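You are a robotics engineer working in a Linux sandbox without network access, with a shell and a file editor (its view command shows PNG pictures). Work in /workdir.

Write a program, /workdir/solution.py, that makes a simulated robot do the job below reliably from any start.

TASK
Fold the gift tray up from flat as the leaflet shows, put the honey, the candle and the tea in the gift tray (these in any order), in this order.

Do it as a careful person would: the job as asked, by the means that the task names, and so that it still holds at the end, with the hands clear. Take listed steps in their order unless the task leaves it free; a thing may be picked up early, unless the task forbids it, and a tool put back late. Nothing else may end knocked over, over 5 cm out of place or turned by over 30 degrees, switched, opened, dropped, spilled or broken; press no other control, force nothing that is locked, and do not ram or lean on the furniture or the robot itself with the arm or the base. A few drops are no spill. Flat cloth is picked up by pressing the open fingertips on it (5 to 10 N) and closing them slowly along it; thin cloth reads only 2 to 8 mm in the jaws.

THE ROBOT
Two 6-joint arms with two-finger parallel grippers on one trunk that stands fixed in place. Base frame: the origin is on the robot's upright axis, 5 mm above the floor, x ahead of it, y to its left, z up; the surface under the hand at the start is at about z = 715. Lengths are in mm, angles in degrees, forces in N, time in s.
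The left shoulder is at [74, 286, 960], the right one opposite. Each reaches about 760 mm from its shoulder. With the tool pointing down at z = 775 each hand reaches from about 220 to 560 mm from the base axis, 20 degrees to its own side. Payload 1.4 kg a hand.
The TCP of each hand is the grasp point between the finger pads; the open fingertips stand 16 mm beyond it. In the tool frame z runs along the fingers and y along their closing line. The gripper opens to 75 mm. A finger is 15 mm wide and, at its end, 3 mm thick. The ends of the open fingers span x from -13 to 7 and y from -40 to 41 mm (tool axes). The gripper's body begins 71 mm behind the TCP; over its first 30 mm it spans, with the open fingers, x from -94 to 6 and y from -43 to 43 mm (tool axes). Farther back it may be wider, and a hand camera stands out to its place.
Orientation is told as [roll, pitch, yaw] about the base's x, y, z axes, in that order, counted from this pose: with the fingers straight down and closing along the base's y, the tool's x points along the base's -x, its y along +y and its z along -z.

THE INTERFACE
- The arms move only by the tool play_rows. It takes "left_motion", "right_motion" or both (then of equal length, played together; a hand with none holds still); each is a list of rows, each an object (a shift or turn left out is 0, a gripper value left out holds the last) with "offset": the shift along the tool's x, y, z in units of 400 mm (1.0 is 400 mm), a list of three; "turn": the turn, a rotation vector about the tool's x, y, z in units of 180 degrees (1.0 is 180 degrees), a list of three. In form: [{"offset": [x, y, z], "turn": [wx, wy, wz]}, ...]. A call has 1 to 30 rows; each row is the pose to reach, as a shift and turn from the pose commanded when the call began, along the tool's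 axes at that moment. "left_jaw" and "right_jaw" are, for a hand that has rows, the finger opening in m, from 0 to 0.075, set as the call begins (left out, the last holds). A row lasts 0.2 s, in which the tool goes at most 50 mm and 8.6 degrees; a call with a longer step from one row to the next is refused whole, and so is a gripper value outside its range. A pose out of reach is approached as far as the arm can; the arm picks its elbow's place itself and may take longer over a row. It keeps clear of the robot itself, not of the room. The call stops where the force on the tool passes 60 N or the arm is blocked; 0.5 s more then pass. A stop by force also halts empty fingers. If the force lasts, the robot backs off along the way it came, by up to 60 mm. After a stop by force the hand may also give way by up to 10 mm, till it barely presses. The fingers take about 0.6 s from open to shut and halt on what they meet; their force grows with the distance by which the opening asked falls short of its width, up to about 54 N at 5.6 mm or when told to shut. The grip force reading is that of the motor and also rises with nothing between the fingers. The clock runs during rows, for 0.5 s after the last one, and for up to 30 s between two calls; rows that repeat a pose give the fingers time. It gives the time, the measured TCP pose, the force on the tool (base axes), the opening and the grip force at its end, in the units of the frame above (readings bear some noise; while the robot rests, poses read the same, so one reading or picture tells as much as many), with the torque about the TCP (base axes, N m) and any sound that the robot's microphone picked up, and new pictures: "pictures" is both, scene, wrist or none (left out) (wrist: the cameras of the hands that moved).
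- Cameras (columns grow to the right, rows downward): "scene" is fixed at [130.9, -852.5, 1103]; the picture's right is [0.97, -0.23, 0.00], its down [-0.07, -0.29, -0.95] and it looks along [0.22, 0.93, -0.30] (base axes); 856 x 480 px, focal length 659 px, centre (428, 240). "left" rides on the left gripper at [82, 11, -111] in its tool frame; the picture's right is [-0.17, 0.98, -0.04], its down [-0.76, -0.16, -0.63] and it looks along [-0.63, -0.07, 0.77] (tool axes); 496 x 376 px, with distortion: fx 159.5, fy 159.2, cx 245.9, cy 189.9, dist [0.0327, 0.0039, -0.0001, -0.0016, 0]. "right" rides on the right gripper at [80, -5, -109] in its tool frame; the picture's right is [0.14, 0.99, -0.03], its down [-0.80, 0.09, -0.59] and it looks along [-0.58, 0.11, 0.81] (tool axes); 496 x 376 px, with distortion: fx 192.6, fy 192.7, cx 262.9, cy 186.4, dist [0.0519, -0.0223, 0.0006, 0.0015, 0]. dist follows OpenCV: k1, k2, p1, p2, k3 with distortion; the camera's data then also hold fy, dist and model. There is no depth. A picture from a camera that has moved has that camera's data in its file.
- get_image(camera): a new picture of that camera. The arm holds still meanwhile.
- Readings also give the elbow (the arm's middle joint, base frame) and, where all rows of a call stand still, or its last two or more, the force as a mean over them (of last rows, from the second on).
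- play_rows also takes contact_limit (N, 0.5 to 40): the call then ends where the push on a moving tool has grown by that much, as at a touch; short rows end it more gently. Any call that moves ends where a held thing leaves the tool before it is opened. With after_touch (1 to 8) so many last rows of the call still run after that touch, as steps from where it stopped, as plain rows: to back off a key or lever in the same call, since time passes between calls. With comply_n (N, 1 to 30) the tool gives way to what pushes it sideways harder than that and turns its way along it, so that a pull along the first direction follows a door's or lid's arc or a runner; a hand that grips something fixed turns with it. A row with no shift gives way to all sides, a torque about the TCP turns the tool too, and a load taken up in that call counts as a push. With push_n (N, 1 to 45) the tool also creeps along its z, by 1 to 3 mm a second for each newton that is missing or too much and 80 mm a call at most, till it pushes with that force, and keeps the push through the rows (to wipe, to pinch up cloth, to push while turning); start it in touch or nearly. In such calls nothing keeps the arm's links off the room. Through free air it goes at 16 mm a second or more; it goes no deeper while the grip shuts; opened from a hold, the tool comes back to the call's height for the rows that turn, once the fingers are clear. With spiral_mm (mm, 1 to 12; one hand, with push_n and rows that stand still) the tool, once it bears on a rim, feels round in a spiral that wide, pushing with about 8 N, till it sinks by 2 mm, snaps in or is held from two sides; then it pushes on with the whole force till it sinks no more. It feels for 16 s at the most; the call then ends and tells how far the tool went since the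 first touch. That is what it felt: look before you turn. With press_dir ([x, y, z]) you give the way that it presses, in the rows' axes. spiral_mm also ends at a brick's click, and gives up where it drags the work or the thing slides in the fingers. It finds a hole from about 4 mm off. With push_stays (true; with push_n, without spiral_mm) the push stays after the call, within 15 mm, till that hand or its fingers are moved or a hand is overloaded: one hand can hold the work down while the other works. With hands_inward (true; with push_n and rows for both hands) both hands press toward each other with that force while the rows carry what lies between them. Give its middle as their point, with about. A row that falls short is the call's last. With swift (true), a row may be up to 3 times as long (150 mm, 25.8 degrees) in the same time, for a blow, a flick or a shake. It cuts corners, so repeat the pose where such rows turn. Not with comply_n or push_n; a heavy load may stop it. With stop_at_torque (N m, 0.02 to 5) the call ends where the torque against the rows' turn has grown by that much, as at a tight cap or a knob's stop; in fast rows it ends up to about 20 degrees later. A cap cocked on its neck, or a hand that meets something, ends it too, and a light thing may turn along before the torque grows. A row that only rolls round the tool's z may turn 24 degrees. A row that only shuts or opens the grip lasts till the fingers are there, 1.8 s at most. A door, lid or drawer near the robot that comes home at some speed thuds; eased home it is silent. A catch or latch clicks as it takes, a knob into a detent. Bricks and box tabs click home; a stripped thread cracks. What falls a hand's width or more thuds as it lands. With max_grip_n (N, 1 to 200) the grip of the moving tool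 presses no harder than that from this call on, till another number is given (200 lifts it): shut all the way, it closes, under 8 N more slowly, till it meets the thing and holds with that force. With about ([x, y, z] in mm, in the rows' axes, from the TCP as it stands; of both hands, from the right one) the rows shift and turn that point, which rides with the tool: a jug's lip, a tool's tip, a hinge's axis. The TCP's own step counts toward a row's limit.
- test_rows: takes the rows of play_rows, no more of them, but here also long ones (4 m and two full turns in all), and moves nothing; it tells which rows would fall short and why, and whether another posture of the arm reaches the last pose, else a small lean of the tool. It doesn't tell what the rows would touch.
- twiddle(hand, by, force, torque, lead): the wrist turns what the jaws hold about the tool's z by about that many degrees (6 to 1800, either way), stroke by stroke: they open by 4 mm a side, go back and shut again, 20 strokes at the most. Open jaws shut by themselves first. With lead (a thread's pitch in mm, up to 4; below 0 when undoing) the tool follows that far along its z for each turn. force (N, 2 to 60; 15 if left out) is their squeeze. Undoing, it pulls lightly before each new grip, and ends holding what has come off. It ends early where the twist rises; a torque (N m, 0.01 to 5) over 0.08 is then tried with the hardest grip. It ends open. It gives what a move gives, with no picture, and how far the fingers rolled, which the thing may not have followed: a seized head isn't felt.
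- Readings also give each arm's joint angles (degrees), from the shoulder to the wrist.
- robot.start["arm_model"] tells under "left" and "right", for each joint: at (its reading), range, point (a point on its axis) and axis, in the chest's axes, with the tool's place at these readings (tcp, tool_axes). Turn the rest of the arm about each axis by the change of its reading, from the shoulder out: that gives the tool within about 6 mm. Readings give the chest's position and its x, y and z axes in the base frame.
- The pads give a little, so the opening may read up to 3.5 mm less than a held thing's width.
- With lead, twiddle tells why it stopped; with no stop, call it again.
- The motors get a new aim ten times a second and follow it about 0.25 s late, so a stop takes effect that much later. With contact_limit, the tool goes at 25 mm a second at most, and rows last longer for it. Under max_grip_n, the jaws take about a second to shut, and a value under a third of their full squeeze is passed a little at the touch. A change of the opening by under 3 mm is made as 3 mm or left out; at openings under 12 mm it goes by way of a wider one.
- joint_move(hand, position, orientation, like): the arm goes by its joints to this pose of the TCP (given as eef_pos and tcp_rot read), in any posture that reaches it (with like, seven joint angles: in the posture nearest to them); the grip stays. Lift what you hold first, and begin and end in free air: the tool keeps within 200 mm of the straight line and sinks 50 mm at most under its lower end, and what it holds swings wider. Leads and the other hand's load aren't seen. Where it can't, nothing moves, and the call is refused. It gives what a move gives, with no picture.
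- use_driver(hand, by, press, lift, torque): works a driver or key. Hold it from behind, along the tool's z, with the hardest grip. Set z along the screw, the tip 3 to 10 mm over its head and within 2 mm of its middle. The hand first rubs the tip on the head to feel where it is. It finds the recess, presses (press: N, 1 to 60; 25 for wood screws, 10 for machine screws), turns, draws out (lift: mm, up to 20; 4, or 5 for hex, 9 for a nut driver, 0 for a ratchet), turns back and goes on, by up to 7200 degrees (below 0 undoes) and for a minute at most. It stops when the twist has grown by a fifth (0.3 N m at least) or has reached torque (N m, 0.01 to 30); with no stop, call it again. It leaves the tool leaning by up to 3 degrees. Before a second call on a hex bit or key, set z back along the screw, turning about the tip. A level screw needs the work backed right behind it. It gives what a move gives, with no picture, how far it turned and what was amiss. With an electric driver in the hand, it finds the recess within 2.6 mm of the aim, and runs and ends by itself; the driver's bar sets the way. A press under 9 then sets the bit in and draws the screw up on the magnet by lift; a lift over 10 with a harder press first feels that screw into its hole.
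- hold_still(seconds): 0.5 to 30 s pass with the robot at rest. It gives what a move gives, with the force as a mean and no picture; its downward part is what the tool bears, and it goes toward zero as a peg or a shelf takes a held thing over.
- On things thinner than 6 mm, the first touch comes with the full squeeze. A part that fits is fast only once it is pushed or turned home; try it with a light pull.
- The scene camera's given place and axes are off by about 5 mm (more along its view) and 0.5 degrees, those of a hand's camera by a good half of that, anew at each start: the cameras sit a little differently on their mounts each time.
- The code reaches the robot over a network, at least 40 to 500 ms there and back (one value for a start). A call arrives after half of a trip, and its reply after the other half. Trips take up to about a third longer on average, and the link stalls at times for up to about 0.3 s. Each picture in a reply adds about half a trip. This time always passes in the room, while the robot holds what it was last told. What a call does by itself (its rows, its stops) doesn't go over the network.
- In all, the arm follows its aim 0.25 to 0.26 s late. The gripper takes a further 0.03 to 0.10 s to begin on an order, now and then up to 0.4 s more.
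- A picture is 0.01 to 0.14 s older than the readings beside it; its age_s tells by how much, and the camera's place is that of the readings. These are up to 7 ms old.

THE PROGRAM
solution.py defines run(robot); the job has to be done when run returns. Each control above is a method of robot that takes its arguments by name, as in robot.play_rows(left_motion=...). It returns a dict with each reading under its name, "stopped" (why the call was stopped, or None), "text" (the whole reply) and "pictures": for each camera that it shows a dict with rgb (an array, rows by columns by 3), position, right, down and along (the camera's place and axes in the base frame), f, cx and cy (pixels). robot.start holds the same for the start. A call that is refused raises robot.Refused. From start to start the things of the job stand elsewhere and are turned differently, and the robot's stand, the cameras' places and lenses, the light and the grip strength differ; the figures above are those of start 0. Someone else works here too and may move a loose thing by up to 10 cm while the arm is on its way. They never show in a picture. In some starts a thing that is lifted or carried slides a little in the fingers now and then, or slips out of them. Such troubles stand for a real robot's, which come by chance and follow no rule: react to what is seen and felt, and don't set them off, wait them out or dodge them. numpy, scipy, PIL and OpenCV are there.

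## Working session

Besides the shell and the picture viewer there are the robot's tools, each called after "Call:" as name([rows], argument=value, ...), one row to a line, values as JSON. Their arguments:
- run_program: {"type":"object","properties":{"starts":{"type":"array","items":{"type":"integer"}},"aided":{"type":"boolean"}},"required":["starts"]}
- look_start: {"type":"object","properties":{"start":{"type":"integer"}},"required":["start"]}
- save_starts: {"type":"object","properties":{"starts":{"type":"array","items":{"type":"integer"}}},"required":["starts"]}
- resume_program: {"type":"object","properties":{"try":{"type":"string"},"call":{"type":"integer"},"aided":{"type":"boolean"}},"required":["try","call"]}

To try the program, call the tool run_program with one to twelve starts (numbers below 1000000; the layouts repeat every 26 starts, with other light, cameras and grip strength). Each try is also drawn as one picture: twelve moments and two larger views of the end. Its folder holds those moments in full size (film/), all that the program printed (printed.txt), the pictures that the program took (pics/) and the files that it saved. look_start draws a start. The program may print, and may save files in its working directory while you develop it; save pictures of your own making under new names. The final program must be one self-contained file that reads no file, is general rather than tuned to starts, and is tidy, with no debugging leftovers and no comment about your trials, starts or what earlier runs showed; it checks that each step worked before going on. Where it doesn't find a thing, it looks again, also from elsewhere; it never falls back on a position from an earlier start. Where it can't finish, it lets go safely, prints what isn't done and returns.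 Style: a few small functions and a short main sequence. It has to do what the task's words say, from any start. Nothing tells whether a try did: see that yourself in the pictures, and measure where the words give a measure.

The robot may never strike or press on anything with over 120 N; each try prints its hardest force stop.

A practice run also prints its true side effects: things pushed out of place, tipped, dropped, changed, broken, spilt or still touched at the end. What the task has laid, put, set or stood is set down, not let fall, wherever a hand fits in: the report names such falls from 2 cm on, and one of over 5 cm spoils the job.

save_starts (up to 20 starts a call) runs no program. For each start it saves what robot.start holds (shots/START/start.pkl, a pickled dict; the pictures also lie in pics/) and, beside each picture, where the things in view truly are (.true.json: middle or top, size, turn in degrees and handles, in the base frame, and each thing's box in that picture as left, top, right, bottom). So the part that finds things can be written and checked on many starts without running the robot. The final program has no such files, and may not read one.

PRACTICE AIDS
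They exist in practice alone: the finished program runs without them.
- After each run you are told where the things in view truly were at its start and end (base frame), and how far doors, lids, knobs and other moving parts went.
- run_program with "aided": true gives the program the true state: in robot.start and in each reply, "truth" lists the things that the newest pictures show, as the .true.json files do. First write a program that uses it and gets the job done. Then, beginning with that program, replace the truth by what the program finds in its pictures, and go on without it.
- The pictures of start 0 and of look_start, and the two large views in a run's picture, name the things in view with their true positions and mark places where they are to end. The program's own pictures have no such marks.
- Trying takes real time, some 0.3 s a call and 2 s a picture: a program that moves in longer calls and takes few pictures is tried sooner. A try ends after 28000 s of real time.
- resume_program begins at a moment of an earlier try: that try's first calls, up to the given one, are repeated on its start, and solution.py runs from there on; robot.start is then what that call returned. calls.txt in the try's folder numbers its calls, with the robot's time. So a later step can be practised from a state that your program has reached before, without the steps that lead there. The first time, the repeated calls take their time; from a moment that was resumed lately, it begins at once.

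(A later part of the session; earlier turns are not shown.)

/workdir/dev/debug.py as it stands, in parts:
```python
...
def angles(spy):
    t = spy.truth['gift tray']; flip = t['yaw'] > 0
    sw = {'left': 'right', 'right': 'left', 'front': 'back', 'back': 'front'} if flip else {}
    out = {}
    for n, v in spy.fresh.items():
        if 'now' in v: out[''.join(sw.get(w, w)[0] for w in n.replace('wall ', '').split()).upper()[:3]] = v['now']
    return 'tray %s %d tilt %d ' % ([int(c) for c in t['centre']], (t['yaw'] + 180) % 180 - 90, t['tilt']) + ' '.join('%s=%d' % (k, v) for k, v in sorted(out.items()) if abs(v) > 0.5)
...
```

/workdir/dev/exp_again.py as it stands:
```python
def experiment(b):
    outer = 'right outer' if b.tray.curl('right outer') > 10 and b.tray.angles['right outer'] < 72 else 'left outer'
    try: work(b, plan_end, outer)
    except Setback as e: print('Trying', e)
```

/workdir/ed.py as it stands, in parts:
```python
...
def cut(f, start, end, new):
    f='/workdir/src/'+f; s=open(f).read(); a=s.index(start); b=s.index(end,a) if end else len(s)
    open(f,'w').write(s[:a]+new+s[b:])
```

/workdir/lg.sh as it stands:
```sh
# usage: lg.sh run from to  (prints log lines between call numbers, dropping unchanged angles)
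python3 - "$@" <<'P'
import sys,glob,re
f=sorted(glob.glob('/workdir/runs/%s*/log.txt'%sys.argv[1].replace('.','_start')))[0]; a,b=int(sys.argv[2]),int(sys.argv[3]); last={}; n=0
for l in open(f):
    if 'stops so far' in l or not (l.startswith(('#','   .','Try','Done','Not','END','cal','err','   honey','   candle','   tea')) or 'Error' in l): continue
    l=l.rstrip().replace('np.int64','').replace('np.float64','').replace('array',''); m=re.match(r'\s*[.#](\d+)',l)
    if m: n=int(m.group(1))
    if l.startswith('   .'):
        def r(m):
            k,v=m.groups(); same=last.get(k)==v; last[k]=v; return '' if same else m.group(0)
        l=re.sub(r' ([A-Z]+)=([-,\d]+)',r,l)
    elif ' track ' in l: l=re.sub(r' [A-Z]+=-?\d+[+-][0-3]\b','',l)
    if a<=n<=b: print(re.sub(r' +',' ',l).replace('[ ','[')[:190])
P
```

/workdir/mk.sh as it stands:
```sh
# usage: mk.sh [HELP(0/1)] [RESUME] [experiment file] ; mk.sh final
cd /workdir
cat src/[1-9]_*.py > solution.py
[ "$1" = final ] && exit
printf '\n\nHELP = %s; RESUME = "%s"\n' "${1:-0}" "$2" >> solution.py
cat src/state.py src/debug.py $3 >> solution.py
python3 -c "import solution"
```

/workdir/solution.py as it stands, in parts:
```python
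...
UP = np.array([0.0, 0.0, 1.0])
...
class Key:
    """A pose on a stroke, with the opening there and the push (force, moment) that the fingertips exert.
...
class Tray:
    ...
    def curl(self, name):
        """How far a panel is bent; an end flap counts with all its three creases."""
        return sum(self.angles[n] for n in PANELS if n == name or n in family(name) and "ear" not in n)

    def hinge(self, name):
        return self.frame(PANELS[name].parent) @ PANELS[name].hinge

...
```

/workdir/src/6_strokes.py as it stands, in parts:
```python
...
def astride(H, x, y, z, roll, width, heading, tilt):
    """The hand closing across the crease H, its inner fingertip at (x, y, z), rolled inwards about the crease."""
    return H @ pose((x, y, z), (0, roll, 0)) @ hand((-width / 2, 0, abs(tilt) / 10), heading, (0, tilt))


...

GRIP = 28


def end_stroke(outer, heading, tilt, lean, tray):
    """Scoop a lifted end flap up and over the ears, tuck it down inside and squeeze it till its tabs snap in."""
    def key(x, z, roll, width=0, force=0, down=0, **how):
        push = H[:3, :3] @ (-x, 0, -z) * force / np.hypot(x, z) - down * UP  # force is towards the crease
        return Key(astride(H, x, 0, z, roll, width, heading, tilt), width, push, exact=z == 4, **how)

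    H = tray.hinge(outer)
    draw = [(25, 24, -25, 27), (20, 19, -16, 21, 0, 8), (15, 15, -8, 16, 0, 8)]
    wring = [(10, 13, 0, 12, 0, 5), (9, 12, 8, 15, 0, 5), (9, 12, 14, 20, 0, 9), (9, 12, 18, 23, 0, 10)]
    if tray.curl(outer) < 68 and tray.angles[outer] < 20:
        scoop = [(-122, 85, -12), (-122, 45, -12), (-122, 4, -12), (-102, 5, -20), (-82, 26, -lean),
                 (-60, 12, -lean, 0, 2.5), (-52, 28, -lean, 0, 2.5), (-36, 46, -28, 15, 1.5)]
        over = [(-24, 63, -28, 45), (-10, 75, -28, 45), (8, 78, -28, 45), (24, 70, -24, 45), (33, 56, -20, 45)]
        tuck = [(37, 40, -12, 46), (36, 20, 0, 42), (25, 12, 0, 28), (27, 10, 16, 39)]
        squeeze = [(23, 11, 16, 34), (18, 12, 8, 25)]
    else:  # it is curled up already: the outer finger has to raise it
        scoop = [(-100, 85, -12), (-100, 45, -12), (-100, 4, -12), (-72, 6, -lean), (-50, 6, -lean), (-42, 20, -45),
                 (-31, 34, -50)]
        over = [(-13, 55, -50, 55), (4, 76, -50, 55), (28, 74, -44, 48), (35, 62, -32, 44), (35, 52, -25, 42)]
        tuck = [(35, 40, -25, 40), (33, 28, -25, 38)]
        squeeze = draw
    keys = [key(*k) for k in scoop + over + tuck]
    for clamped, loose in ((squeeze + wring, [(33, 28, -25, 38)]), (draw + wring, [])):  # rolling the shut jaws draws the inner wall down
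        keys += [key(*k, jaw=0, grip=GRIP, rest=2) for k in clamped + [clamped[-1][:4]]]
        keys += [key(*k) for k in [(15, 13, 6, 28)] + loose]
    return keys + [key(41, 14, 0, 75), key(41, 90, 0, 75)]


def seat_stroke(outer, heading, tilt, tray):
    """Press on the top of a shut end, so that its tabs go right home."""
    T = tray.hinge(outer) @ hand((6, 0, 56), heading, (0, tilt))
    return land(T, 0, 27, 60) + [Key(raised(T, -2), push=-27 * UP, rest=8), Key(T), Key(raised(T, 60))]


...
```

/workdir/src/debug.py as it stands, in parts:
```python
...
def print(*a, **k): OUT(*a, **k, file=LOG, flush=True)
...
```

```bash
cd /workdir && sh lg.sh 102.43 0 12 | cut -c1-170; sh lg.sh 102.43 545 720 | sed -E 's/ \(3[0-9]+,[0-9]+,[0-9]+\)//; s/ err / /' | cut -c1-140; ls runs/102_start43 | tr '\n' ' ' | cut -c1-900
```

```text
 .2 l [-76 248 268] err [0 0 0] F [0 0 -1] w 74.9 g 0.2 (377,188,36)
 .4 l [-76 248 268] err [0 0 0] F [0 1 0] w 74.9 g 0.1 (377,188,36)
 .7 r [2 -422 198] err [0 0 0] F [1 -1 -1] w 74.9 g 0.1 (377,188,36)
 .9 r [2 -422 198] err [0 0 0] F [0 -1 0] w 74.9 g 0.1 (377,188,36)
 .545 l [-2 -93 53] [-2 4 -2] F [1 -2 9] w 0.0 g 44.7 (379,125,-1)
 .546 l [-3 -93 53] [-3 4 -2] F [2 0 32] w 0.0 g 44.9 (379,125,-1) RFE=90 RBE=90 RO=90 RT=92 RI=88
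 .547 l [-4 -93 53] [-4 4 -2] F [1 0 32] w 0.0 g 44.0 (379,125,-1) RI=87
 .548 l [-1 -92 54] [-1 5 -4] F [0 -1 -2] w 0.0 g 44.7 (379,126,-1) RFE=89 RBE=89 RO=89 RT=91 RI=88
 .549 l [0 -93 114] [0 4 -3] F [1 0 -2] w 0.0 g 44.3 (379,126,-1)
#550 track (379,126,-1) d[2.5 0.3 1. ] 0.4 tilt0
#550 t1006 STEP pack
 .551 l [-99 214 202] [-4 -1 0] F [2 0 2] w 0.0 g 44.8 (379,126,-1) H=-162,325,-1,0 C=216,-218,-1,0 T=116,-239,-1,0
 .552 r [202 -207 104] [0 0 -3] F [-6 -4 0] w 74.9 g 0.1 (379,126,-1)
#553 refit True candle (595,-94,-149) d[-2.2 3.5 -2. ] size[0. 0. -3.] r2.0 yaw0 tilt0
 .554 r [196 -204 104] [-2 1 -3] F [-6 -4 0] w 74.9 g 0.0 (379,126,-1)
 .555 r [199 -202 68] [1 3 1] F [0 -1 1] w 74.9 g 0.1 (379,126,-1)
#556 refit True candle (595,-94,-149) d[-4.2 4.9 -2. ] size[0. 0. -3.] r2.0 yaw0 tilt0
 .557 r [163 -221 17] [-34 -20 -51] F [0 -1 0] w 74.9 g 0.0 (379,126,-1) T=99,-233,5,23
 .558 r [166 -226 5] [-48 -9 -23] F [-6 1 13] w 74.5 g 0.0 (379,126,-1) T=59,-218,-19,90
 .559 r [166 -226 3] [-47 -9 -25] F [-4 4 16] w 74.5 g 0.1 (379,126,-1)
 .560 r [166 -226 3] [-47 -9 -25] F [-3 5 16] w 74.5 g 0.0 (379,126,-1)
 .561 r [167 -226 3] [-46 -9 -25] F [-8 1 14] w 74.5 g 0.0 (379,126,-1)
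 .562 r [168 -224 3] [-45 -8 -26] F [-10 1 14] w 71.4 g 0.1 (379,126,-1)
 .563 r [169 -224 2] [-44 -7 -26] F [-10 2 13] w 67.9 g 0.0 (379,126,-1)
 .564 r [170 -222 2] [-43 -5 -26] F [-7 2 14] w 64.8 g 0.0 (379,126,-1) C=216,-219,-1,0
 .565 r [170 -220 1] [-43 -3 -27] F [-2 5 15] w 61.6 g 0.1 (379,126,-1)
 .566 r [171 -219 1] [-42 -2 -27] F [-4 4 14] w 57.4 g 0.0 (379,126,-1) C=216,-220,-1,0
 .567 r [172 -219 1] [-41 -2 -27] F [-6 4 12] w 54.2 g 0.1 (379,126,-1)
 .568 r [173 -217 0] [-40 -1 -28] F [-7 3 13] w 51.1 g 0.2 (379,126,-1)
 .569 r [174 -217 0] [-39 0 -28] F [-7 3 12] w 47.9 g 0.1 (379,126,-1) C=216,-221,-1,0
 .570 r [175 -215 0] [-38 1 -28] F [-7 3 12] w 45.1 g 0.1 (379,126,-1)
 .571 r [176 -214 -1] [-37 3 -29] F [-3 5 15] w 42.0 g 0.1 (379,126,-1)
 .572 r [177 -213 -1] [-36 4 -29] F [-8 3 11] w 38.1 g 0.3 (379,126,-1) C=216,-223,-1,0
 .573 r [178 -212 -1] [-35 5 -29] F [-4 4 11] w 35.0 g 0.2 (379,126,-1)
 .574 r [179 -210 -2] [-34 7 -30] F [-2 6 14] w 31.8 g 0.0 (379,126,-1)
 .575 r [180 -209 -2] [-33 7 -30] F [-7 3 10] w 29.0 g 0.5 (379,126,-1)
 .576 r [180 -209 -1] [-33 8 -30] F [-4 5 10] w 26.2 g 0.1 (379,126,-1)
 .577 r [182 -208 -2] [-31 9 -30] F [-2 5 12] w 22.0 g 1.0 (379,126,-1) C=216,-225,-1,0
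Trying again to put all three items in the tray: there is nothing between the fingers
#577 t1055 STEP pack
 .578 r [-17 -49 128] [-2 1 -2] F [5 5 0] w 0.0 g 42.5 (379,126,-1) C=224,-224,-1,0
#579 track (379,126,-1) d[0.7 0.9 1.9] 0.6 tilt0
 .581 r [142 -209 166] [-3 -2 -4] F [3 3 0] w 0.0 g 42.6 (379,126,-1) H=-159,325,-2,0 C=225,-225,-1,0 T=60,-218,-20,90
 .583 r [165 -272 167] [0 -2 -3] F [-6 -1 -1] w 0.0 g 42.7 (379,126,-1)
#584 found candle (603,-100,-152) d[-1.2 -0.2 -0.1] size[0. 0. -3.] r2.0 yaw0 tilt0 1.0
 .585 r [205 -217 106] [-1 2 -2] F [-7 -4 -1] w 74.9 g 0.0 (379,126,-1)
#586 refit True candle (603,-100,-152) d[-7.1 4.7 -0.1] size[0. 0. -3.] r2.0 yaw0 tilt0
 .587 r [200 -211 106] [-1 2 -2] F [-6 -4 -1] w 74.9 g 0.2 (379,126,-1)
 .588 r [199 -211 64] [-2 2 -4] F [1 0 1] w 74.9 g 0.0 (379,126,-1)
#589 refit True candle (603,-100,-152) d[-9.7 7.4 -0.1] size[0. 0. -3.] r2.0 yaw0 tilt0
 .590 r [198 -205 65] [-2 2 -4] F [-5 -4 0] w 74.9 g 0.1 (379,126,-1)
 .591 r [219 -222 25] [1 -1 -4] F [-6 -2 0] w 74.9 g 0.2 (379,126,-1)
 .592 r [218 -220 32] [-1 0 2] F [1 3 -1] w 74.9 g 0.0 (379,126,-1)
 .593 r [218 -221 32] [-1 0 3] F [2 1 0] w 74.9 g 0.1 (379,126,-1)
 .594 r [219 -220 27] [0 0 -2] F [5 4 -1] w 74.9 g 0.0 (379,126,-1)
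 .595 r [219 -221 27] [0 0 -2] F [4 3 -1] w 71.8 g 0.1 (379,126,-1)
 .596 r [219 -221 27] [0 0 -2] F [5 2 -2] w 68.9 g 0.0 (379,126,-1)
 .597 r [219 -221 27] [1 0 -2] F [-1 0 -1] w 65.8 g 0.1 (379,126,-1)
 .598 r [218 -221 27] [-1 0 -2] F [5 3 -2] w 63.0 g 0.1 (379,126,-1)
 .599 r [223 -219 35] [4 1 5] F [-2 -1 -1] w 59.8 g 0.0 (379,126,-1)
 .600 r [219 -221 27] [0 0 -2] F [0 -1 -1] w 53.9 g 0.1 (379,126,-1)
 .601 r [219 -221 27] [0 0 -2] F [5 5 -2] w 50.8 g 0.0 (379,126,-1)
 .602 r [219 -221 27] [0 0 -2] F [0 -1 -2] w 47.9 g 0.0 (379,126,-1)
 .603 r [219 -221 27] [0 0 -2] F [5 3 0] w 44.8 g 0.0 (379,126,-1)
 .604 r [219 -221 27] [0 0 -2] F [0 0 -1] w 42.0 g 0.0 (379,126,-1)
 .605 r [219 -221 27] [0 -1 -2] F [0 0 0] w 39.9 g 6.7 (379,126,-1)
 .606 r [219 -221 27] [0 0 -2] F [0 0 0] w 39.5 g 16.0 (379,126,-1)
 .607 r [163 -225 56] [-37 -17 -52] F [1 0 0] w 39.5 g 16.5 (379,126,-1) C=171,-232,26,10
 .608 r [-25 54 95] [-4 -5 -12] F [3 6 -1] w 39.5 g 17.1 (379,126,-1) C=-19,60,63,3
#609 track (379,126,-1) d[2.6 1.9 1.5] 0.5 tilt0
 .610 r [-26 52 94] [-5 -7 -14] F [-3 -4 -2] w 39.5 g 16.8 (379,126,-1) H=-162,324,-2,0 C=-22,60,62,3 T=58,-219,-20,90
 .611 r [-27 52 37] [-6 -7 -12] F [0 0 -1] w 39.5 g 16.8 (379,126,-1) C=-22,59,5,2
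 .612 r [-25 54 35] [-4 -5 -13] F [2 3 -2] w 39.5 g 16.6 (379,126,-1) C=-21,61,3,2
 .613 r [-23 56 39] [-2 -3 -9] F [0 1 -3] w 39.5 g 16.2 (379,126,-1) C=-19,63,6,1
 .614 r [-22 57 43] [-1 -2 -6] F [1 3 -3] w 39.5 g 16.1 (379,126,-1) C=-18,64,10,1
 .615 r [-22 59 34] [-1 -1 4] F [-1 -2 4] w 39.5 g 16.0 (379,126,-1) C=-17,66,2,1
 .616 r [-20 58 30] [1 -1 0] F [0 0 -1] w 60.5 g 0.0 (379,126,-1) C=-17,65,2,0
 .617 r [-17 62 120] [4 3 8] F [0 0 -2] w 60.5 g 0.0 (379,126,-1)
 .618 r [-18 -53 127] [-3 -3 -3] F [2 2 0] w 0.0 g 45.4 (379,126,-1)
#619 track (379,126,-1) d[3.2 -1. 1.9] 0.1 tilt0
#620 refit True candle (365,193,-72) d[2.7 -0.9 -0.5] size[0. 0. -3.] r2.0 yaw0 tilt0
#620 t1127 STEP pack
 .621 r [-89 -473 200] [-3 1 -1] F [2 0 1] w 0.0 g 45.2 (379,126,-1) H=-164,325,-2,0 C=-18,68,2,0 T=59,-216,-20,90
 .622 l [-165 321 107] [-2 -1 -2] F [1 -2 1] w 74.9 g 0.0 (379,126,-1)
#623 refit True honey (223,453,21) d[-6. -1.1 1.7] size[0. 0. 3.4] r-1.4 yaw0 tilt0
 .624 l [-168 322 108] [-3 -2 -2] F [3 0 0] w 74.9 g 0.0 (379,126,-1)
 .625 l [-167 323 69] [-2 -1 0] F [0 0 1] w 74.9 g 0.0 (379,126,-1)
#626 refit True honey (223,453,21) d[-5. -0.7 1.7] size[0. 0. 3.4] r-1.4 yaw0 tilt0
 .627 l [-165 325 70] [0 0 1] F [-2 -2 1] w 74.9 g 0.1 (379,126,-1)
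 .628 l [-179 321 25] [-3 -4 -1] F [0 0 2] w 74.9 g 0.0 (379,126,-1)
 .629 l [-177 325 25] [-1 0 -1] F [-2 -1 1] w 74.9 g 0.1 (379,126,-1)
 .630 l [-173 327 26] [2 2 0] F [-2 -1 0] w 74.9 g 0.0 (379,126,-1)
 .631 l [-179 323 25] [-3 -2 -1] F [-1 1 1] w 74.9 g 0.0 (379,126,-1)
 .632 l [-179 322 25] [-4 -2 -1] F [0 1 2] w 72.1 g 0.1 (379,126,-1)
 .633 l [-180 322 25] [-4 -2 -1] F [-1 0 1] w 67.5 g 0.0 (379,126,-1)
 .634 l [-179 322 25] [-4 -2 -1] F [-2 0 1] w 64.4 g 0.0 (379,126,-1)
 .635 l [-180 322 25] [-4 -2 -1] F [-1 0 1] w 61.6 g 0.1 (379,126,-1)
 .636 l [-179 322 25] [-4 -2 -1] F [0 0 1] w 58.4 g 0.1 (379,126,-1)
 .637 l [-180 322 25] [-4 -2 -1] F [-1 0 0] w 54.6 g 0.0 (379,126,-1)
 .638 l [-179 322 25] [-4 -2 -1] F [-1 0 1] w 51.4 g 0.1 (379,126,-1) H=-164,324,-2,0
 .639 l [-180 322 25] [-4 -2 -1] F [0 1 1] w 50.0 g 18.0 (379,126,-1)
 .640 l [-161 326 108] [3 1 -1] F [0 0 -4] w 50.0 g 18.2 (379,126,-1) H=-146,328,81,1
 .641 l [27 -2 103] [0 -8 -3] F [-1 1 -1] w 50.0 g 18.2 (379,126,-1) H=16,-15,77,1
#642 track (379,126,-1) d[2.3 0.9 0.9] 0.1 tilt0
 .643 l [26 3 101] [-2 -3 -5] F [2 -3 -2] w 50.0 g 18.4 (379,126,-1) H=16,-10,74,1 C=-17,66,3,0 T=60,-218,-19,90
 .644 l [23 5 41] [-4 -1 -6] F [0 0 1] w 50.0 g 18.4 (379,126,-1) H=14,-7,15,1
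 .645 l [24 7 42] [-3 1 -4] F [-1 0 -4] w 50.0 g 18.0 (379,126,-1) H=14,-6,16,1
 .646 l [24 8 43] [-3 2 -3] F [0 0 -3] w 50.0 g 18.2 (379,126,-1) H=15,-5,16,1
 .647 l [27 6 47] [0 0 0] F [-1 -1 -4] w 50.0 g 18.1 (379,126,-1) H=17,-7,20,0
 .648 l [26 6 29] [-1 0 0] F [-2 -1 2] w 50.0 g 18.6 (379,126,-1) H=16,-6,2,0
 .649 l [28 8 30] [1 2 1] F [1 -1 0] w 64.0 g 0.1 (379,126,-1)
 .650 l [33 8 119] [6 2 9] F [0 0 -2] w 64.0 g 0.1 (379,125,-1) H=17,-6,2,0
 .651 l [0 31 130] [0 1 0] F [0 0 -2] w 0.0 g 41.8 (379,125,-1)
#652 track (379,125,-1) d[1.8 0.8 2.1] 0.7 tilt0
#653 refit True honey (398,121,-97) d[11.2 -6.1 2.6] size[0. 0. 3.4] r-1.4 yaw0 tilt0
#653 refit True candle (365,193,-72) d[-0.2 0.7 -0.5] size[0. 0. -3.] r2.0 yaw0 tilt0
#653 t1183 STEP pack
 .654 l [-94 217 202] [-1 1 1] F [3 -1 1] w 0.0 g 41.4 (379,125,-1) H=17,-5,1,0 C=-16,67,1,0 T=58,-217,-20,90
 .655 r [120 -247 121] [0 2 -4] F [-5 -3 0] w 74.2 g 0.1 (379,125,-1)
#656 refit False tea (438,-92,68) d[63.8 -21. 18.1] size[-3.7 -2.9 0.2] r0.0 yaw8 tilt90
Trying again to put all three items in the tray: the tea has moved
#656 t1192 STEP pack
 .657 r [-16 -49 129] [-1 1 -1] F [-4 -5 -1] w 0.0 g 45.6 (379,125,-1)
#658 track (379,125,-1) d[1.4 0.6 1.6] 0.5 tilt0
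 .660 r [99 -211 162] [-2 -2 -8] F [-4 -1 -1] w 0.0 g 45.1 (379,125,-1) H=18,-4,1,0 C=-16,67,2,0 T=59,-217,-20,90
 .662 r [100 -288 167] [0 -2 -3] F [4 1 0] w 0.0 g 45.5 (379,125,-1)
#663 found tea (438,-92,68) d[3.9 -1.6 0.2] size[-3.7 36.2 -38.9] r0.0 yaw1 tilt90 1.0
 .664 r [59 -218 90] [-2 -1 -3] F [-5 -3 0] w 74.9 g 0.1 (379,125,-1)
#665 refit True tea (438,-92,68) d[2.7 0.3 0.2] size[-3.7 36.2 -38.9] r0.0 yaw0 tilt90
 .666 r [59 -216 91] [0 0 -2] F [3 1 -1] w 74.9 g 0.1 (379,125,-1)
 .667 r [59 -215 49] [-1 1 -4] F [0 -1 0] w 74.9 g 0.2 (379,125,-1)
#668 refit True tea (438,-92,68) d[2.4 1.5 0.2] size[-3.7 36.2 -38.9] r0.0 yaw0 tilt90
 .669 r [59 -214 49] [0 0 -4] F [-4 -1 1] w 74.9 g 0.1 (379,125,-1)
 .670 r [56 -216 5] [-2 -1 -3] F [0 -1 1] w 74.9 g 0.0 (379,125,-1)
 .671 r [59 -214 5] [0 0 -3] F [0 0 -1] w 74.9 g 0.0 (379,125,-1)
 .672 r [57 -215 6] [-2 0 -2] F [0 0 -2] w 74.9 g 0.1 (379,125,-1)
 .673 r [57 -215 8] [-1 0 0] F [0 0 -3] w 74.9 g 0.0 (379,125,-1)
 .674 r [58 -214 9] [-1 0 1] F [1 -1 -1] w 68.9 g 0.0 (379,125,-1)
 .675 r [58 -214 9] [-1 1 1] F [0 0 -2] w 67.9 g 0.1 (379,125,-1)
 .676 r [58 -214 9] [-1 1 1] F [-1 1 -2] w 65.1 g 0.0 (379,125,-1)
 .677 r [58 -214 9] [-1 1 1] F [0 0 -2] w 60.9 g 0.0 (379,125,-1)
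 .678 r [58 -214 9] [-1 1 1] F [1 0 -2] w 57.7 g 3.8 (379,125,-1) T=58,-218,-20,90
 .679 r [60 -214 94] [2 1 1] F [1 0 -2] w 57.7 g 4.2 (379,125,-1) T=60,-217,65,90
 .680 r [-28 -58 83] [-1 0 -3] F [-4 -6 0] w 57.7 g 4.2 (379,125,-1) T=-26,-55,51,90
#681 track (379,125,-1) d[1. -0.1 1.2] -0.1 tilt0
 .682 r [-28 -58 81] [-2 0 -5] F [4 5 -1] w 57.7 g 4.0 (379,125,-1) H=18,-4,2,0 C=-16,68,2,0 T=-28,-56,49,89
 .683 r [-27 -54 33] [-1 4 7] F [0 0 5] w 57.7 g 4.3 (378,125,-2) FW=89 H=24,3,2,0 T=-23,-51,7,39
 .684 r [-24 -56 33] [2 2 6] F [2 4 11] w 57.7 g 5.5 (378,125,-2)
 .685 r [-25 -56 33] [2 2 6] F [3 4 11] w 57.7 g 5.2 (378,125,-2)
 .686 r [-25 -56 33] [2 2 6] F [1 4 10] w 57.7 g 5.6 (378,125,-2) T=-23,-50,7,39
 .687 r [-24 -56 32] [2 2 23] F [1 1 19] w 58.4 g 8.5 (378,125,-2) T=-23,-51,7,39
 .688 r [-27 -60 7] [-1 -2 -2] F [3 5 5] w 71.4 g 0.0 (377,121,-3) FW=88 H=28,4,2,0 C=-17,67,2,0 T=-22,-50,5,44
 .689 r [-26 -60 78] [0 -2 -13] F [-3 -4 0] w 71.4 g 0.1 (377,121,-3) T=-22,-51,6,45
#690 TEXT heard: crack
 .690 r [-16 -51 124] [-1 -1 -6] F [4 5 0] w 28.0 g 48.5 (377,121,-3) H=29,5,2,0 T=-5,-46,54,53
#691 track (377,121,-3) d[2.9 -0.3 1.6] 0.9 tilt0
#692 refit False honey (409,129,-97) d[0.2 -14.1 2.6] size[0. 0. 3.4] r-1.4 yaw0 tilt0
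#692 refit True candle (364,192,-72) d[3.5 -1. -0.5] size[0. 0. -3.] r2.0 yaw0 tilt0
#692 refit False tea d[-19.1 -9.6 -70.3] size[-3.7 36.2 -38.9] r0.0 yaw44 tilt53
#692 t1275 STEP pack
 .693 r [-76 -472 202] [-3 -1 0] F [3 0 0] w 28.0 g 0.1 (377,121,-3) FW=89 H=29,10,1,0 C=-19,71,2,0 T=-29,-33,-17,90
 .694 l [2 29 130] [2 -1 0] F [-3 2 -1] w 0.0 g 42.2 (377,121,-3)
#695 track (377,121,-3) d[2.9 -0.3 1.6] 0.9 tilt0
 .696 l [0 30 180] [0 0 0] F [1 -1 -2] w 0.0 g 42.7 (377,121,-3)
#697 track (377,121,-3) d[2.9 -0.3 1.6] 0.9 tilt0
 .698 l [-1 30 179] [-1 0 -1] F [-3 2 -1] w 0.0 g 42.2 (377,121,-3)
#699 track (377,121,-3) d[2.9 -0.3 1.6] 0.9 tilt0
 .701 l [31 35 169] [3 0 -1] F [-4 1 -1] w 0.0 g 42.4 (377,121,-3)
 .703 l [30 -46 170] [0 -2 0] F [-4 3 -1] w 0.0 g 41.9 (377,121,-3)
 .705 l [0 31 128] [0 1 -2] F [4 -2 0] w 0.0 g 42.0 (377,121,-3)
#706 track (377,121,-3) d[2.9 0.4 2.6] 2.1 tilt0
 .708 l [-26 -13 168] [-1 0 -2] F [3 -2 0] w 0.0 g 41.9 (377,121,-3) H=29,8,0,0 C=-17,70,1,0 T=-29,-33,-18,90
 .710 l [-26 -94 169] [-2 -1 -1] F [-4 4 -2] w 0.0 g 42.0 (377,121,-3)
#711 found honey (409,129,-97) d[8.9 4.3 -7. ] size[0. 0. 3.4] r-1.4 yaw0 tilt0 6.123233995736766e-17
#711 found tea d[1.7 3.8 5.7] size[-3.7 36.2 -38.9] r0.0 yaw7 tilt90 6.123233995736766e-17
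Done: the tray is folded and the honey, the candle and the tea stand in it.
 .712 l [-95 221 199] [0 1 -1] F [1 0 0] w 0.0 g 42.2 (377,121,-3)
END calls 712 time 1317.5 cpu 176
calls.txt data.pkl film film.png log.txt pics printed.txt record.pkl s113.pkl s133.pkl s150.pkl s168.pkl s197.pkl s228.pkl s237.pkl s246.pkl s270.pkl s320.pkl s344.pkl s407.pkl s43.pkl s431.pkl s550.pkl s577.pkl s620.pkl s63.pkl s653.pkl s656.pkl s692.pkl s81.pkl solution.py v0011.png v0012.png v0015.png v0017.png v0019.png v0021.png v0023.png v0025.png v0027.png v0030.png v0032.png v0034.png v0036.png v0038.png v0040.png v0042.png v0043.png v0046.png v0063.png v0065.png v0081.png v0083.png v0099.png v0101.png v0113.png v0115.png v0133.png v0135.png v0150.png v0152.png v0168.png v0171.png v0182.png v0197.png v0202.png v0213.png v0228.png v0230.png v0237.png v0239.png v0246.png v0252.png v0263.png v0270.png v0272.png v0279.png v0284.png v0301.png v0303.png v0320.png v0323.png v0334.png v0344.png v0349.png v0360.png v0397.png v0410.png v0420.png v0431.png v0436.png v0448.png v0450.png v045
```

```bash
cd /workdir && python3 - <<'P'
import pickle, numpy as np
np.set_printoptions(precision=1, suppress=True, linewidth=220)
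D=pickle.load(open('runs/102_start43/data.pkl','rb'))
for d in D:
    if 552<=d['n']<=562 or 576<=d['n']<=579 or 585<=d['n']<=593 or 606<=d['n']<=611: print(d['n'], 'q',d['q'],'cmd',d['cmd'],'J',np.array(d['J']))
P
sed -n '555,560p;605,609p' runs/102_start43/calls.txt | cut -c1-250; grep -n "TEXT" runs/102_start43/log.txt | tail; cat src/5_bench.py
```

```text
552 q [ 27.8  65.1  35.8  61.5 117.   52.1] cmd [ 28.2  66.6  35.   61.1 117.7  53. ] J [ 27.8  65.2   0.   35.6  61.6 117.   52.1]
554 q [ 28.7  68.7  28.7  68.1 118.8  58.4] cmd [ 28.8  70.3  27.3  69.  119.4  59.1] J [ 28.7  68.9   0.   28.2  68.3 118.7  58.4]
555 q [ 28.6  67.8  38.7  58.3 118.7  58.6] cmd [ 28.7  68.9  40.   57.4 119.4  59. ] J [ 28.7  67.8   0.   38.6  58.4 118.7  58.7]
557 q [ 29.   82.5  20.2  76.3 120.6  66.6] cmd [ 29.5  80.3  26.   74.  121.3  67.6] J [ 29.   82.9   0.   19.2  76.9 120.5  66.7]
558 q [ 27.9  83.   21.5  74.  119.   64.1] cmd [ 26.5  85.8  26.   68.1 119.6  63.9] J [ 28.   83.5   0.   20.5  74.5 119.1  64.1]
559 q [ 27.7  82.2  23.4  72.5 118.4  64. ] cmd [ 25.5  86.8  26.   67.1 120.7  65. ] J [ 27.7  82.2   0.   23.4  72.5 118.4  64. ]
560 q [ 27.7  81.8  24.1  72.1 118.4  64.1] cmd [ 25.5  86.8  26.   67.1 121.7  65.5] J [ 27.7  82.    0.   23.7  72.3 118.4  64.1]
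561 q [ 27.7  81.7  24.4  71.9 118.4  64. ] cmd [ 25.5  86.8  26.   67.1 121.7  65.9] J [ 27.7  82.    0.   23.7  72.3 118.5  64.1]
562 q [ 27.7  81.4  25.2  71.  118.3  64.1] cmd [ 25.5  86.8  26.   67.1 121.7  65.9] J [ 27.7  81.6   0.   24.8  71.3 118.3  64.2]
576 q [ 27.8  81.8  24.9  67.  116.2  65.5] cmd [ 25.5  86.8  26.   67.1 121.7  65.9] J [ 27.8  82.3   0.   23.9  67.6 116.2  65.5]
577 q [ 27.8  82.   24.6  66.8 116.2  65.5] cmd [ 25.5  86.8  26.   67.1 121.7  65.9] J [ 27.9  82.3   0.   23.9  67.2 116.2  65.6]
578 q [47.8 49.3 59.2 62.6 92.2 49.2] cmd [47.9 47.6 59.8 62.1 91.4 48.4] J [47.8 49.4  0.  59.1 62.6 92.2 49.2]
585 q [ 26.3  60.6  44.4  54.7 114.1  44.7] cmd [ 26.6  61.8  44.   53.7 115.1  44. ] J [ 26.4  60.7   0.   44.2  54.8 114.2  44.7]
587 q [ 27.5  61.5  42.4  57.5 116.1  49.8] cmd [ 27.8  63.5  40.5  59.1 117.1  50.9] J [ 27.6  61.5   0.   42.4  57.5 116.1  49.8]
588 q [ 27.6  63.2  48.6  50.2 116.2  50.4] cmd [ 27.6  64.5  49.3  49.5 117.   50.7] J [ 27.6  63.3   0.   48.3  50.4 116.3  50.5]
590 q [ 28.6  70.2  34.2  62.2 119.2  61.4] cmd [ 28.8  71.6  33.3  62.9 120.1  62. ] J [ 28.6  70.2   0.   34.3  62.1 119.2  61.3]
591 q [ 26.2  78.1  27.5  59.7 119.3  59.2] cmd [ 25.9  79.1  27.3  59.1 118.3  58.5] J [ 26.2  78.1   0.   27.6  59.6 119.3  59.2]
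592 q [ 26.2  77.9  26.3  61.4 118.5  59. ] cmd [ 25.9  75.9  28.7  60.4 118.   58.5] J [ 26.2  78.1   0.   25.9  61.6 118.5  59. ]
593 q [ 26.2  78.2  25.6  61.8 118.6  59.1] cmd [ 25.9  75.4  29.7  59.3 119.1  58.5] J [ 26.2  78.1   0.   25.9  61.6 118.6  59. ]
606 q [ 26.2  76.3  30.7  57.9 118.8  58.7] cmd [ 25.9  74.9  29.7  58.3 119.5  58.5] J [ 26.2  76.8   0.   29.7  58.5 118.8  58.7]
607 q [ 28.4  73.6  28.6  74.6 118.8  61.4] cmd [ 28.8  75.7  26.   76.2 120.2  62. ] J [ 28.4  73.7   0.   28.5  74.6 118.8  61.4]
608 q [ 60.5  56.6  55.1  42.4 100.1  14.6] cmd [60.8 53.3 56.7 40.  99.6 14. ] J [ 60.5  56.6   0.   55.1  42.4 100.1  14.6]
610 q [60.2 56.8 55.  42.4 99.9 14.4] cmd [60.2 57.4 54.  41.9 99.7 14.1] J [60.2 56.8  0.  55.  42.4 99.9 14.4]
611 q [ 60.3  60.5  61.1  32.5 100.   14.5] cmd [60.1 61.1 62.1 30.2 99.7 14. ] J [60.3 60.5  0.  61.2 32.3 99.9 14.5]
555 1032.1 s play_rows
556 1032.2 s get_image
557 1033.9 s play_rows
558 1035.5 s play_rows
559 1036.5 s play_rows
560 1037.6 s play_rows
605 1105.1 s play_rows
606 1106.2 s play_rows
607 1108.6 s play_rows
608 1112.3 s play_rows
609 1112.4 s get_image
401:#377 TEXT stopped in row 2 (left hand): the held thing left the tool; the commanded pose is now the measured one
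406:#381 TEXT stopped in row 4 (left hand): the held thing left the tool; the commanded pose is now the measured one
413:#387 TEXT heard: click, click
504:#478 TEXT stopped in row 2 (right hand): the held thing left the tool; the commanded pose is now the measured one
513:#486 TEXT heard: click, click
719:#690 TEXT heard: crack
# ---------------------------------------------------------------- the workplace

CUBE = np.array(list(product((1, -1), repeat=3)))
TIGHT = 0.25  # a clearance under this is worth some trouble to avoid


def rest_pose(arm):
    return hand((290, 345 * arm.side, 930), 0)


def towards_foot(arm, T, lean):
    """A lean of the wrist towards the arm's own foot, which lengthens the reach."""
    way = (arm.foot - T)[:2, 3]
    return lean * way / norm(way)


class Bench:
    """The robot and what it knows of the things on the table."""

    def __init__(self, robot):
        self.robot, self.arms = robot, []
        self.arms += [Arm(robot, name, self.arms) for name in ENDS]
        self.tray, self.things = Tray(pose((380, 0, 720))), {}
        self.tabs = {end + " outer": 0 for end in ENDS}  # how many have clicked into their slots
        self.astray = {}  # items that are no longer where they were last seen
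        self.vague = set(GRIPS)  # items that have been seen from afar only
        self.unseen = None  # the arm and panel of a stroke whose outcome has not been looked at
        self.failed = []  # (arm, stroke) that have not worked
        self.brink = None  # an upright plane behind which there surely is table

    def other(self, arm):
        return self.arms[arm is self.arms[0]]

    def clearance(self, arm, keys, tray, skip, rival):
        """How safely the arm passes these keys: 0 is barely, 1 is with ease. skip names what it may touch."""
        first = -1 if keys[-1].push.any() else 0  # a holding hand is in place before the other one comes
        aims = [(arm.strained(key), key.width) for key in keys[first:] if key.push.any()]
        score = min([arm.margin(key.T) for key in keys] + [arm.margin(T) + 5 for T, _ in aims]) / 8
        if score < 0:
            return score - 5
        passed = [arm.balls(key.T, key.width, key.load) for key in keys]
        A, B = np.vstack(passed[first:] + [arm.balls(*aim) for aim in aims]), np.vstack(passed)
        scores = [1, score, (TRUNK.gap(A) - 12) / 20, ((B[:, 2] - B[:, 3])[B[:, 3] > 4].min() - tray.T[2, 3]) / 8,
                  ((cdist(A[:, :3], rival[:, :3]) - A[:, 3:] - rival[:, 3]).min() - 10) / 20]
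        scores += [(thing.gap(B) - 2) / (30 if name in self.vague else 15)
                   for name, thing in self.things.items() if name not in skip]
        return min(scores + [(panel.gap(B) + 3) / 8 for panel in tray.solids(skip)])

    def choose(self, options, tray, skip=(), rival=None):
        """The best of (cost, arm, stroke) as (clearance, arm, stroke); a stroke gives the keys for a tray.

        The other arm is taken to be at rest unless rival gives its balls.
        """
        best, choice = -np.inf, None
        resting = {self.other(arm): arm.balls(rest_pose(arm), 0) for arm in self.arms}
        for cost, arm, stroke in sorted(options, key=lambda option: option[0]):
            if 1 - cost <= best:
                break
            clearance = self.clearance(arm, stroke(tray), tray, skip, resting[arm] if rival is None else rival)
            failures = sum(a is arm and s.func is stroke.func and str(s.args) == str(stroke.args)
                           for a, s in self.failed)
            merit = clearance - cost - 0.3 * (clearance < TIGHT) - (clearance < 0) - 0.3 * min(failures, 3)
            if merit > best:
                best, choice = merit, (clearance, arm, stroke)
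        return choice

    def travel(self, arm, key, skip=()):
        """Go to the key by the joints, by a higher way if the straight one is tight."""
        def track(*stops):
            path = []
            for a, b in zip(stops, stops[1:]):
                n = 1 + int(np.abs((b - a) / (3.5, 3.5, 4, 4, 4, 6)).max())
                path += list(np.linspace(a, b, n + 1)[1:])
            return path[:-1] + [end + share * (([start] + path)[-2] - end) for share in (0.4, 0.1, 0, 0)]

        def higher(q, angle):
            return np.clip(q + (0, -angle, 0, angle, 0, 0), arm.limits[:, 0] + 5, arm.limits[:, 1] - 5)

        def ease(path):
            keys = [Key(arm.tip(q), key.width, load=key.load) for q in path]
            return self.clearance(arm, keys, self.tray, skip, rival)

        start, end, other = arm.goal, arm.joints(key.T), self.other(arm)
        rival, home = other.balls(other.target(), other.width), arm.joints(rest_pose(arm))
        routes = [track(start, end)] + [track(start, higher(start, a), *via, higher(end, a), end)
                                        for via in ([], [home]) for a in (8, 16, 26)]
        enough = min(0.8, ease([start, end]) - 0.1)
        route = next((r for r in routes if ease(r) >= enough), None) or max(routes, key=ease)
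        arm.trim = np.zeros(6)
        arm.play([(q, np.zeros(6)) for q in route], key)

    def release(self, arm):
        """Take the hand off the tray if it is holding it down."""
        if arm.push.any():
            self.send_home(self.other(arm))
            arm.follow([Key(arm.target()), Key(raised(arm.target(), 90), speed=100)])

    def send_home(self, arm):
        if steps(arm.target(), rest_pose(arm), 20, 10) > 1:
            self.travel(arm, Key(rest_pose(arm), arm.width * (arm.width > 1)))

    def park(self, arm):
        self.release(arm)
        self.send_home(arm)

    def recover(self):
        """After a stop: let go, rise clear and take up a known pose again, the working hand before the holding one."""
        for arm in sorted(self.arms, key=lambda arm: arm not in (self.unseen or ())) * 2:
            if arm.adrift or self.unseen and not arm.push.any() and arm.here()[2, 3] < self.tray.T[2, 3] + 70:
                arm.let_go(self.tray.T[2, 3] + 110)

    def view(self, camera, picture=None, near=None, load=None):
        """What a camera sees now (or saw in picture), with the hands and their load masked."""
        picture = picture or self.robot.get_image(camera=camera)["pictures"][camera]
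        T, covers = camera_pose(picture), [TRUNK.corners()]
        for arm in self.arms:
            B = arm.balls(arm.here(), arm.width, load if arm.name == camera else None)
            P = B[:, None, :3] + (1.1 * B[:, None, 3:] + 1.5) * (CUBE @ arm.here()[:3, :3].T)
            parts = np.split(P, (13, 26, 38, 41, 43, 45, 51))
            if arm.name == camera:
                T = arm.eye(arm.q, arm.error)
                del parts[4]
            covers += [np.vstack(part) for part in parts if len(part)]
        return View(picture, T, covers, self.tops(near))

    def tops(self, near=None):
        """Where the table is to be expected: round the tray, or round the item near."""
        if near:
            return [Solid(pose((*near.T[:2, 3], self.tray.T[2, 3])), (0, 0, 0), 130).corners()]
        return [Solid(self.tray.T, (140, 290, 0)).corners()]

    def tray_evidence(self, view):
        bodies = [thing.corners() for thing in self.things.values()]
        return Evidence(view, view.red, bodies, bodies, ramp(blur(view.yellow + view.green, 3), 0.5, 0.7))

    def hover(self, arm, point, height, heading=0, lean=(0, 0)):
        """Bring the arm's camera over a point, as nearly as it can at this height, heading and lean."""
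        def stroke(turn, tilt, extra, _):
            T = hand(point, heading + turn, lean + towards_foot(arm, pose(point), tilt))
            return [Key(raised(pose((*towards_foot(arm, T, 2.5 * tilt), 0)) @ T, height + extra))]

        other = self.other(arm)
        options = [(abs(turn) / 150 + tilt / 80 + extra / 250, arm, partial(stroke, turn, tilt, extra))
                   for turn, tilt, extra in product((0, 25, -25, 50, -50), (0, 10, 20, 30, 45), (0, 40, 90))]
        self.release(arm)
        clearance, _, best = self.choose(options, self.tray, (), other.balls(other.target(), other.width))
        if clearance < 0:
            raise Setback("there is no room for the %s hand to look" % arm.name)
        self.travel(arm, best(self.tray)[0])
```

```bash
cd /workdir && cat ed.py && python3 - <<'P'
from ed import *
cut('6_strokes.py', 'GRIP = 28', 'def seat_stroke', '''def end_stroke(outer, heading, tilt, lean, tray):
    """Scoop a lifted end flap up and over the ears, tuck it down inside and squeeze it till its tabs snap in."""
    def key(x, z, roll, width=0, force=0, down=0, **how):
        push = H[:3, :3] @ (-x, 0, -z) * force / np.hypot(x, z) - down * UP  # force is towards the crease
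        return Key(astride(H, x, 0, z, roll, width, heading, tilt), width, push, exact=z == 4, **how)

    H = tray.hinge(outer)
    wring = [(10, 13, 0, 12), (9, 12, 8, 15, 0, 5), (9, 12, 14, 20, 0, 9), (9, 12, 18, 23, 0, 10)]
    if tray.curl(outer) < 68 and tray.angles[outer] < 20:
        scoop = [(-122, 85, -12), (-122, 45, -12), (-122, 4, -12), (-102, 5, -20), (-82, 26, -lean),
                 (-60, 12, -lean, 0, 2.5), (-52, 28, -lean, 0, 2.5), (-36, 46, -28, 15, 1.5)]
        over = [(-24, 63, -28, 45), (-10, 75, -28, 45), (8, 78, -28, 45), (24, 70, -24, 45), (33, 56, -20, 45)]
        tuck = [(37, 40, -12, 46), (36, 20, 0, 42), (25, 12, 0, 28), (27, 10, 16, 39)]
        squeeze = [(23, 11, 16, 34), (18, 12, 8, 25)]
    else:  # it is curled up already: the outer finger has to raise it
        scoop = [(-100, 85, -12), (-100, 45, -12), (-100, 4, -12), (-72, 6, -lean), (-50, 6, -lean), (-42, 20, -45),
                 (-31, 34, -50)]
        over = [(-13, 55, -50, 55), (4, 76, -50, 55), (26, 74, -50, 48), (24, 60, -50, 30), (20, 51, -50, 23, 0, 5)]
        tuck = [(17, 50, -50, 22, 0, 15), (17, 50, -50, 22, 0, 25), (17, 50, -50, 22, 0, 35), (17, 50, -50, 22, 0, 35),
                (17, 50, -50, 22, 0, 5), (20, 36, -25, 26), (20, 14, 0, 24)]
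        squeeze = []
    keys = [key(*k) for k in scoop + over + tuck]
    for clamped in (squeeze + wring, wring[:3]):  # rolling the shut jaws draws the inner wall down
        keys += [key(*k, jaw=0, grip=28, rest=2) for k in clamped + [clamped[-1][:4]]] + [key(15, 13, 6, 28)]
    return keys + [key(41, 14, 0, 75), key(41, 90, 0, 75)]


''')
P
diff <(sed -n '/^def end_stroke/,/^def seat/p' src_bak_2200/6_strokes.py) <(sed -n '/^def end_stroke/,/^def seat/p' src/6_strokes.py); diff <(sed -n '/^def end_stroke/,/^def seat/p' runs/102_start41/solution.py) <(sed -n '/^def end_stroke/,/^def seat/p' src/6_strokes.py) | head -40
sh mk.sh 0 102_start41/s601 dev/exp_again.py
```

```text
def sub(f, old, new, count=1):
    f='/workdir/src/'+f; s=open(f).read()
    assert old in s, (f, old[:60])
    open(f,'w').write(s.replace(old,new) if count==0 else s.replace(old,new,count))
def cut(f, start, end, new):
    f='/workdir/src/'+f; s=open(f).read(); a=s.index(start); b=s.index(end,a) if end else len(s)
    open(f,'w').write(s[:a]+new+s[b:])
7a8
>     wring = [(10, 13, 0, 12), (9, 12, 8, 15, 0, 5), (9, 12, 14, 20, 0, 9), (9, 12, 18, 23, 0, 10)]
11a13,14
>         tuck = [(37, 40, -12, 46), (36, 20, 0, 42), (25, 12, 0, 28), (27, 10, 16, 39)]
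>         squeeze = [(23, 11, 16, 34), (18, 12, 8, 25)]
15,18c18,21
<         over = [(-13, 55, -50, 55), (4, 76, -50, 55), (28, 74, -44, 48), (35, 62, -32, 44), (35, 52, -20, 42)]
<     tuck = [(37, 40, -12, 46), (36, 20, 0, 42), (25, 12, 0, 28), (27, 10, 16, 39)]
<     squeeze = [(23, 11, 16, 34), (18, 12, 8, 25)]
<     wring = [(10, 13, 0, 12), (9, 12, 8, 15, 0, 5), (9, 12, 14, 20, 0, 9), (9, 12, 18, 23, 0, 10)]
---
>         over = [(-13, 55, -50, 55), (4, 76, -50, 55), (26, 74, -50, 48), (24, 60, -50, 30), (20, 51, -50, 23, 0, 5)]
>         tuck = [(17, 50, -50, 22, 0, 15), (17, 50, -50, 22, 0, 25), (17, 50, -50, 22, 0, 35), (17, 50, -50, 22, 0, 35),
>                 (17, 50, -50, 22, 0, 5), (20, 36, -25, 26), (20, 14, 0, 24)]
>         squeeze = []
7,8c7,9
<     H, fresh = tray.hinge(outer), tray.curl(outer) < 68 and tray.angles[outer] < 20
<     if fresh:
---
>     H = tray.hinge(outer)
>     wring = [(10, 13, 0, 12), (9, 12, 8, 15, 0, 5), (9, 12, 14, 20, 0, 9), (9, 12, 18, 23, 0, 10)]
>     if tray.curl(outer) < 68 and tray.angles[outer] < 20:
11a13,14
>         tuck = [(37, 40, -12, 46), (36, 20, 0, 42), (25, 12, 0, 28), (27, 10, 16, 39)]
>         squeeze = [(23, 11, 16, 34), (18, 12, 8, 25)]
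15,19c18,21
<         over = [(-13, 55, -50, 55), (4, 76, -50, 55), (28, 74, -44, 48), (35, 62, -32, 44), (35, 52, -20, 42)]
<     tuck = [(37, 40, -12, 46), (36, 20, 0, 42), (25, 12, 0, 28), (27, 10, 16, 39)]
<     squeeze = [(23, 11, 16, 34), (18, 12, 8, 25)]
<     wring = [(10, 13, 0, 12), (9, 12, 8, 15, 0, 5), (9, 12, 14, 20, 0, 9), (9, 12, 18, 23, 0, 10)]
<     again = wring[:3] if fresh else wring + [(9, 12, 23, 27, 0, 13)]
---
>         over = [(-13, 55, -50, 55), (4, 76, -50, 55), (26, 74, -50, 48), (24, 60, -50, 30), (20, 51, -50, 23, 0, 5)]
>         tuck = [(17, 50, -50, 22, 0, 15), (17, 50, -50, 22, 0, 25), (17, 50, -50, 22, 0, 35), (17, 50, -50, 22, 0, 35),
>                 (17, 50, -50, 22, 0, 5), (20, 36, -25, 26), (20, 14, 0, 24)]
>         squeeze = []
21c23
<     for clamped in (squeeze + wring, again):  # rolling the shut jaws draws the inner wall down
---
>     for clamped in (squeeze + wring, wring[:3]):  # rolling the shut jaws draws the inner wall down
```

Call:
resume_program(try="102_start41", call=601, aided=true)

```text
start 41: the program ran to its end; ended at 1237 s after 37 calls; force stops 0; side effects: gift is still touched; picture: runs/104_start41/film.png
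truly, at the start (base frame, mm): gift tray middle [394.0, 14.0, 712.0], turned 54.0 degrees; honey middle [486.0, 307.0, 742.0], turned 12.0 degrees; gift tray inside top [391.0, 17.0, 714.0], turned 54.0 degrees; candle middle [384.0, -331.0, 744.0], turned 59.0 degrees; tea middle [428.0, -244.0, 746.0], turned 23.0 degrees; gift tray back wall middle [319.0, 69.0, 712.0], turned to 0.0 degrees (shut 90.0, open 0.0); gift tray right back ear middle [396.0, 173.0, 712.0], turned to 0.0 degrees (shut 90.0, open 0.0); gift tray right outer wall middle [471.0, 119.0, 712.0], turned to 0.0 degrees (shut 90.0, open 0.0); gift tray left back ear middle [243.0, -36.0, 712.0], turned to 0.0 degrees (shut 90.0, open 0.0); gift tray right wall top middle [488.0, 143.0, 712.0], turned to 0.0 degrees (shut 90.0, open 0.0); gift tray left outer wall middle [317.0, -91.0, 712.0], turned to 0.0 degrees (shut 90.0, open 0.0); gift tray left inner wall middle [282.0, -138.0, 712.0], turned to 0.0 degrees (shut 90.0, open 0.0); gift tray right inner wall middle [506.0, 167.0, 712.0], turned to 0.0 degrees (shut 90.0, open 0.0); gift tray left wall top middle [299.0, -115.0, 712.0], turned to 0.0 degrees (shut 90.0, open 0.0); gift tray front wall middle [469.0, -41.0, 712.0], turned to 0.0 degrees (shut 90.0, open 0.0); gift tray left front ear middle [391.0, -144.0, 712.0], turned to 0.0 degrees (shut 90.0, open 0.0)
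truly, at the end (base frame, mm): gift tray middle [354.0, 73.0, 712.0], turned 87.0 degrees; honey middle [486.0, 307.0, 742.0], turned 12.0 degrees; gift tray inside top [350.0, 73.0, 714.0], turned 87.0 degrees; candle middle [384.0, -331.0, 744.0], turned 59.0 degrees; tea middle [428.0, -244.0, 746.0], turned 23.0 degrees; gift tray right inner wall middle [358.0, 169.0, 740.0], turned to 96.9 degrees (shut 90.0, open 0.0); gift tray right outer wall middle [358.0, 176.0, 739.0], turned to 89.5 degrees (shut 90.0, open 0.0); gift tray right wall top middle [358.0, 173.0, 766.0], turned to 82.2 degrees (shut 90.0, open 0.0); gift tray back wall middle [287.0, 76.0, 739.0], turned to 90.5 degrees (shut 90.0, open 0.0); gift tray left inner wall middle [349.0, -36.0, 765.0], turned to 73.1 degrees (shut 90.0, open 0.0); gift tray front wall middle [420.0, 70.0, 739.0], turned to 89.4 degrees (shut 90.0, open 0.0); gift tray left wall top middle [347.0, -62.0, 758.0], turned to 46.9 degrees (shut 90.0, open 0.0); gift tray left front ear middle [386.0, -30.0, 738.0], turned to 86.9 degrees (shut 90.0, open 0.0); gift tray left back ear middle [312.0, -26.0, 737.0], turned to 87.7 degrees (shut 90.0, open 0.0); gift tray left outer wall middle [348.0, -47.0, 733.0], turned to 52.1 degrees (shut 90.0, open 0.0); leaflet middle [703.0, -13.0, 831.0], turned -106.0 degrees
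truly, parts that move: gift tray back wall turns from 90 (shut) to 0 (open) degrees: 0 at the start, 0 to 90.5 on the way, 90.5 at the end; gift tray right back ear turns from 90 (shut) to 0 (open) degrees: 0 at the start, 0 to 0 on the way, 0 at the end; gift tray right outer wall turns from 90 (shut) to 0 (open) degrees: 0 at the start, 0 to 89.5 on the way, 89.5 at the end; gift tray left back ear turns from 90 (shut) to 0 (open) degrees: 0 at the start, 0 to 90 on the way, 87.7 at the end; gift tray right wall top turns from 90 (shut) to 0 (open) degrees: 0 at the start, 0 to 82.2 on the way, 82.2 at the end; gift tray left outer wall turns from 90 (shut) to 0 (open) degrees: 0 at the start, 0 to 90.5 on the way, 52.1 at the end; gift tray left inner wall turns from 90 (shut) to 0 (open) degrees: 0 at the start, 0 to 111.7 on the way, 73.1 at the end; gift tray right inner wall turns from 90 (shut) to 0 (open) degrees: 0 at the start, 0 to 96.9 on the way, 96.9 at the end
END calls 638 time 1236.7 cpu 2
```

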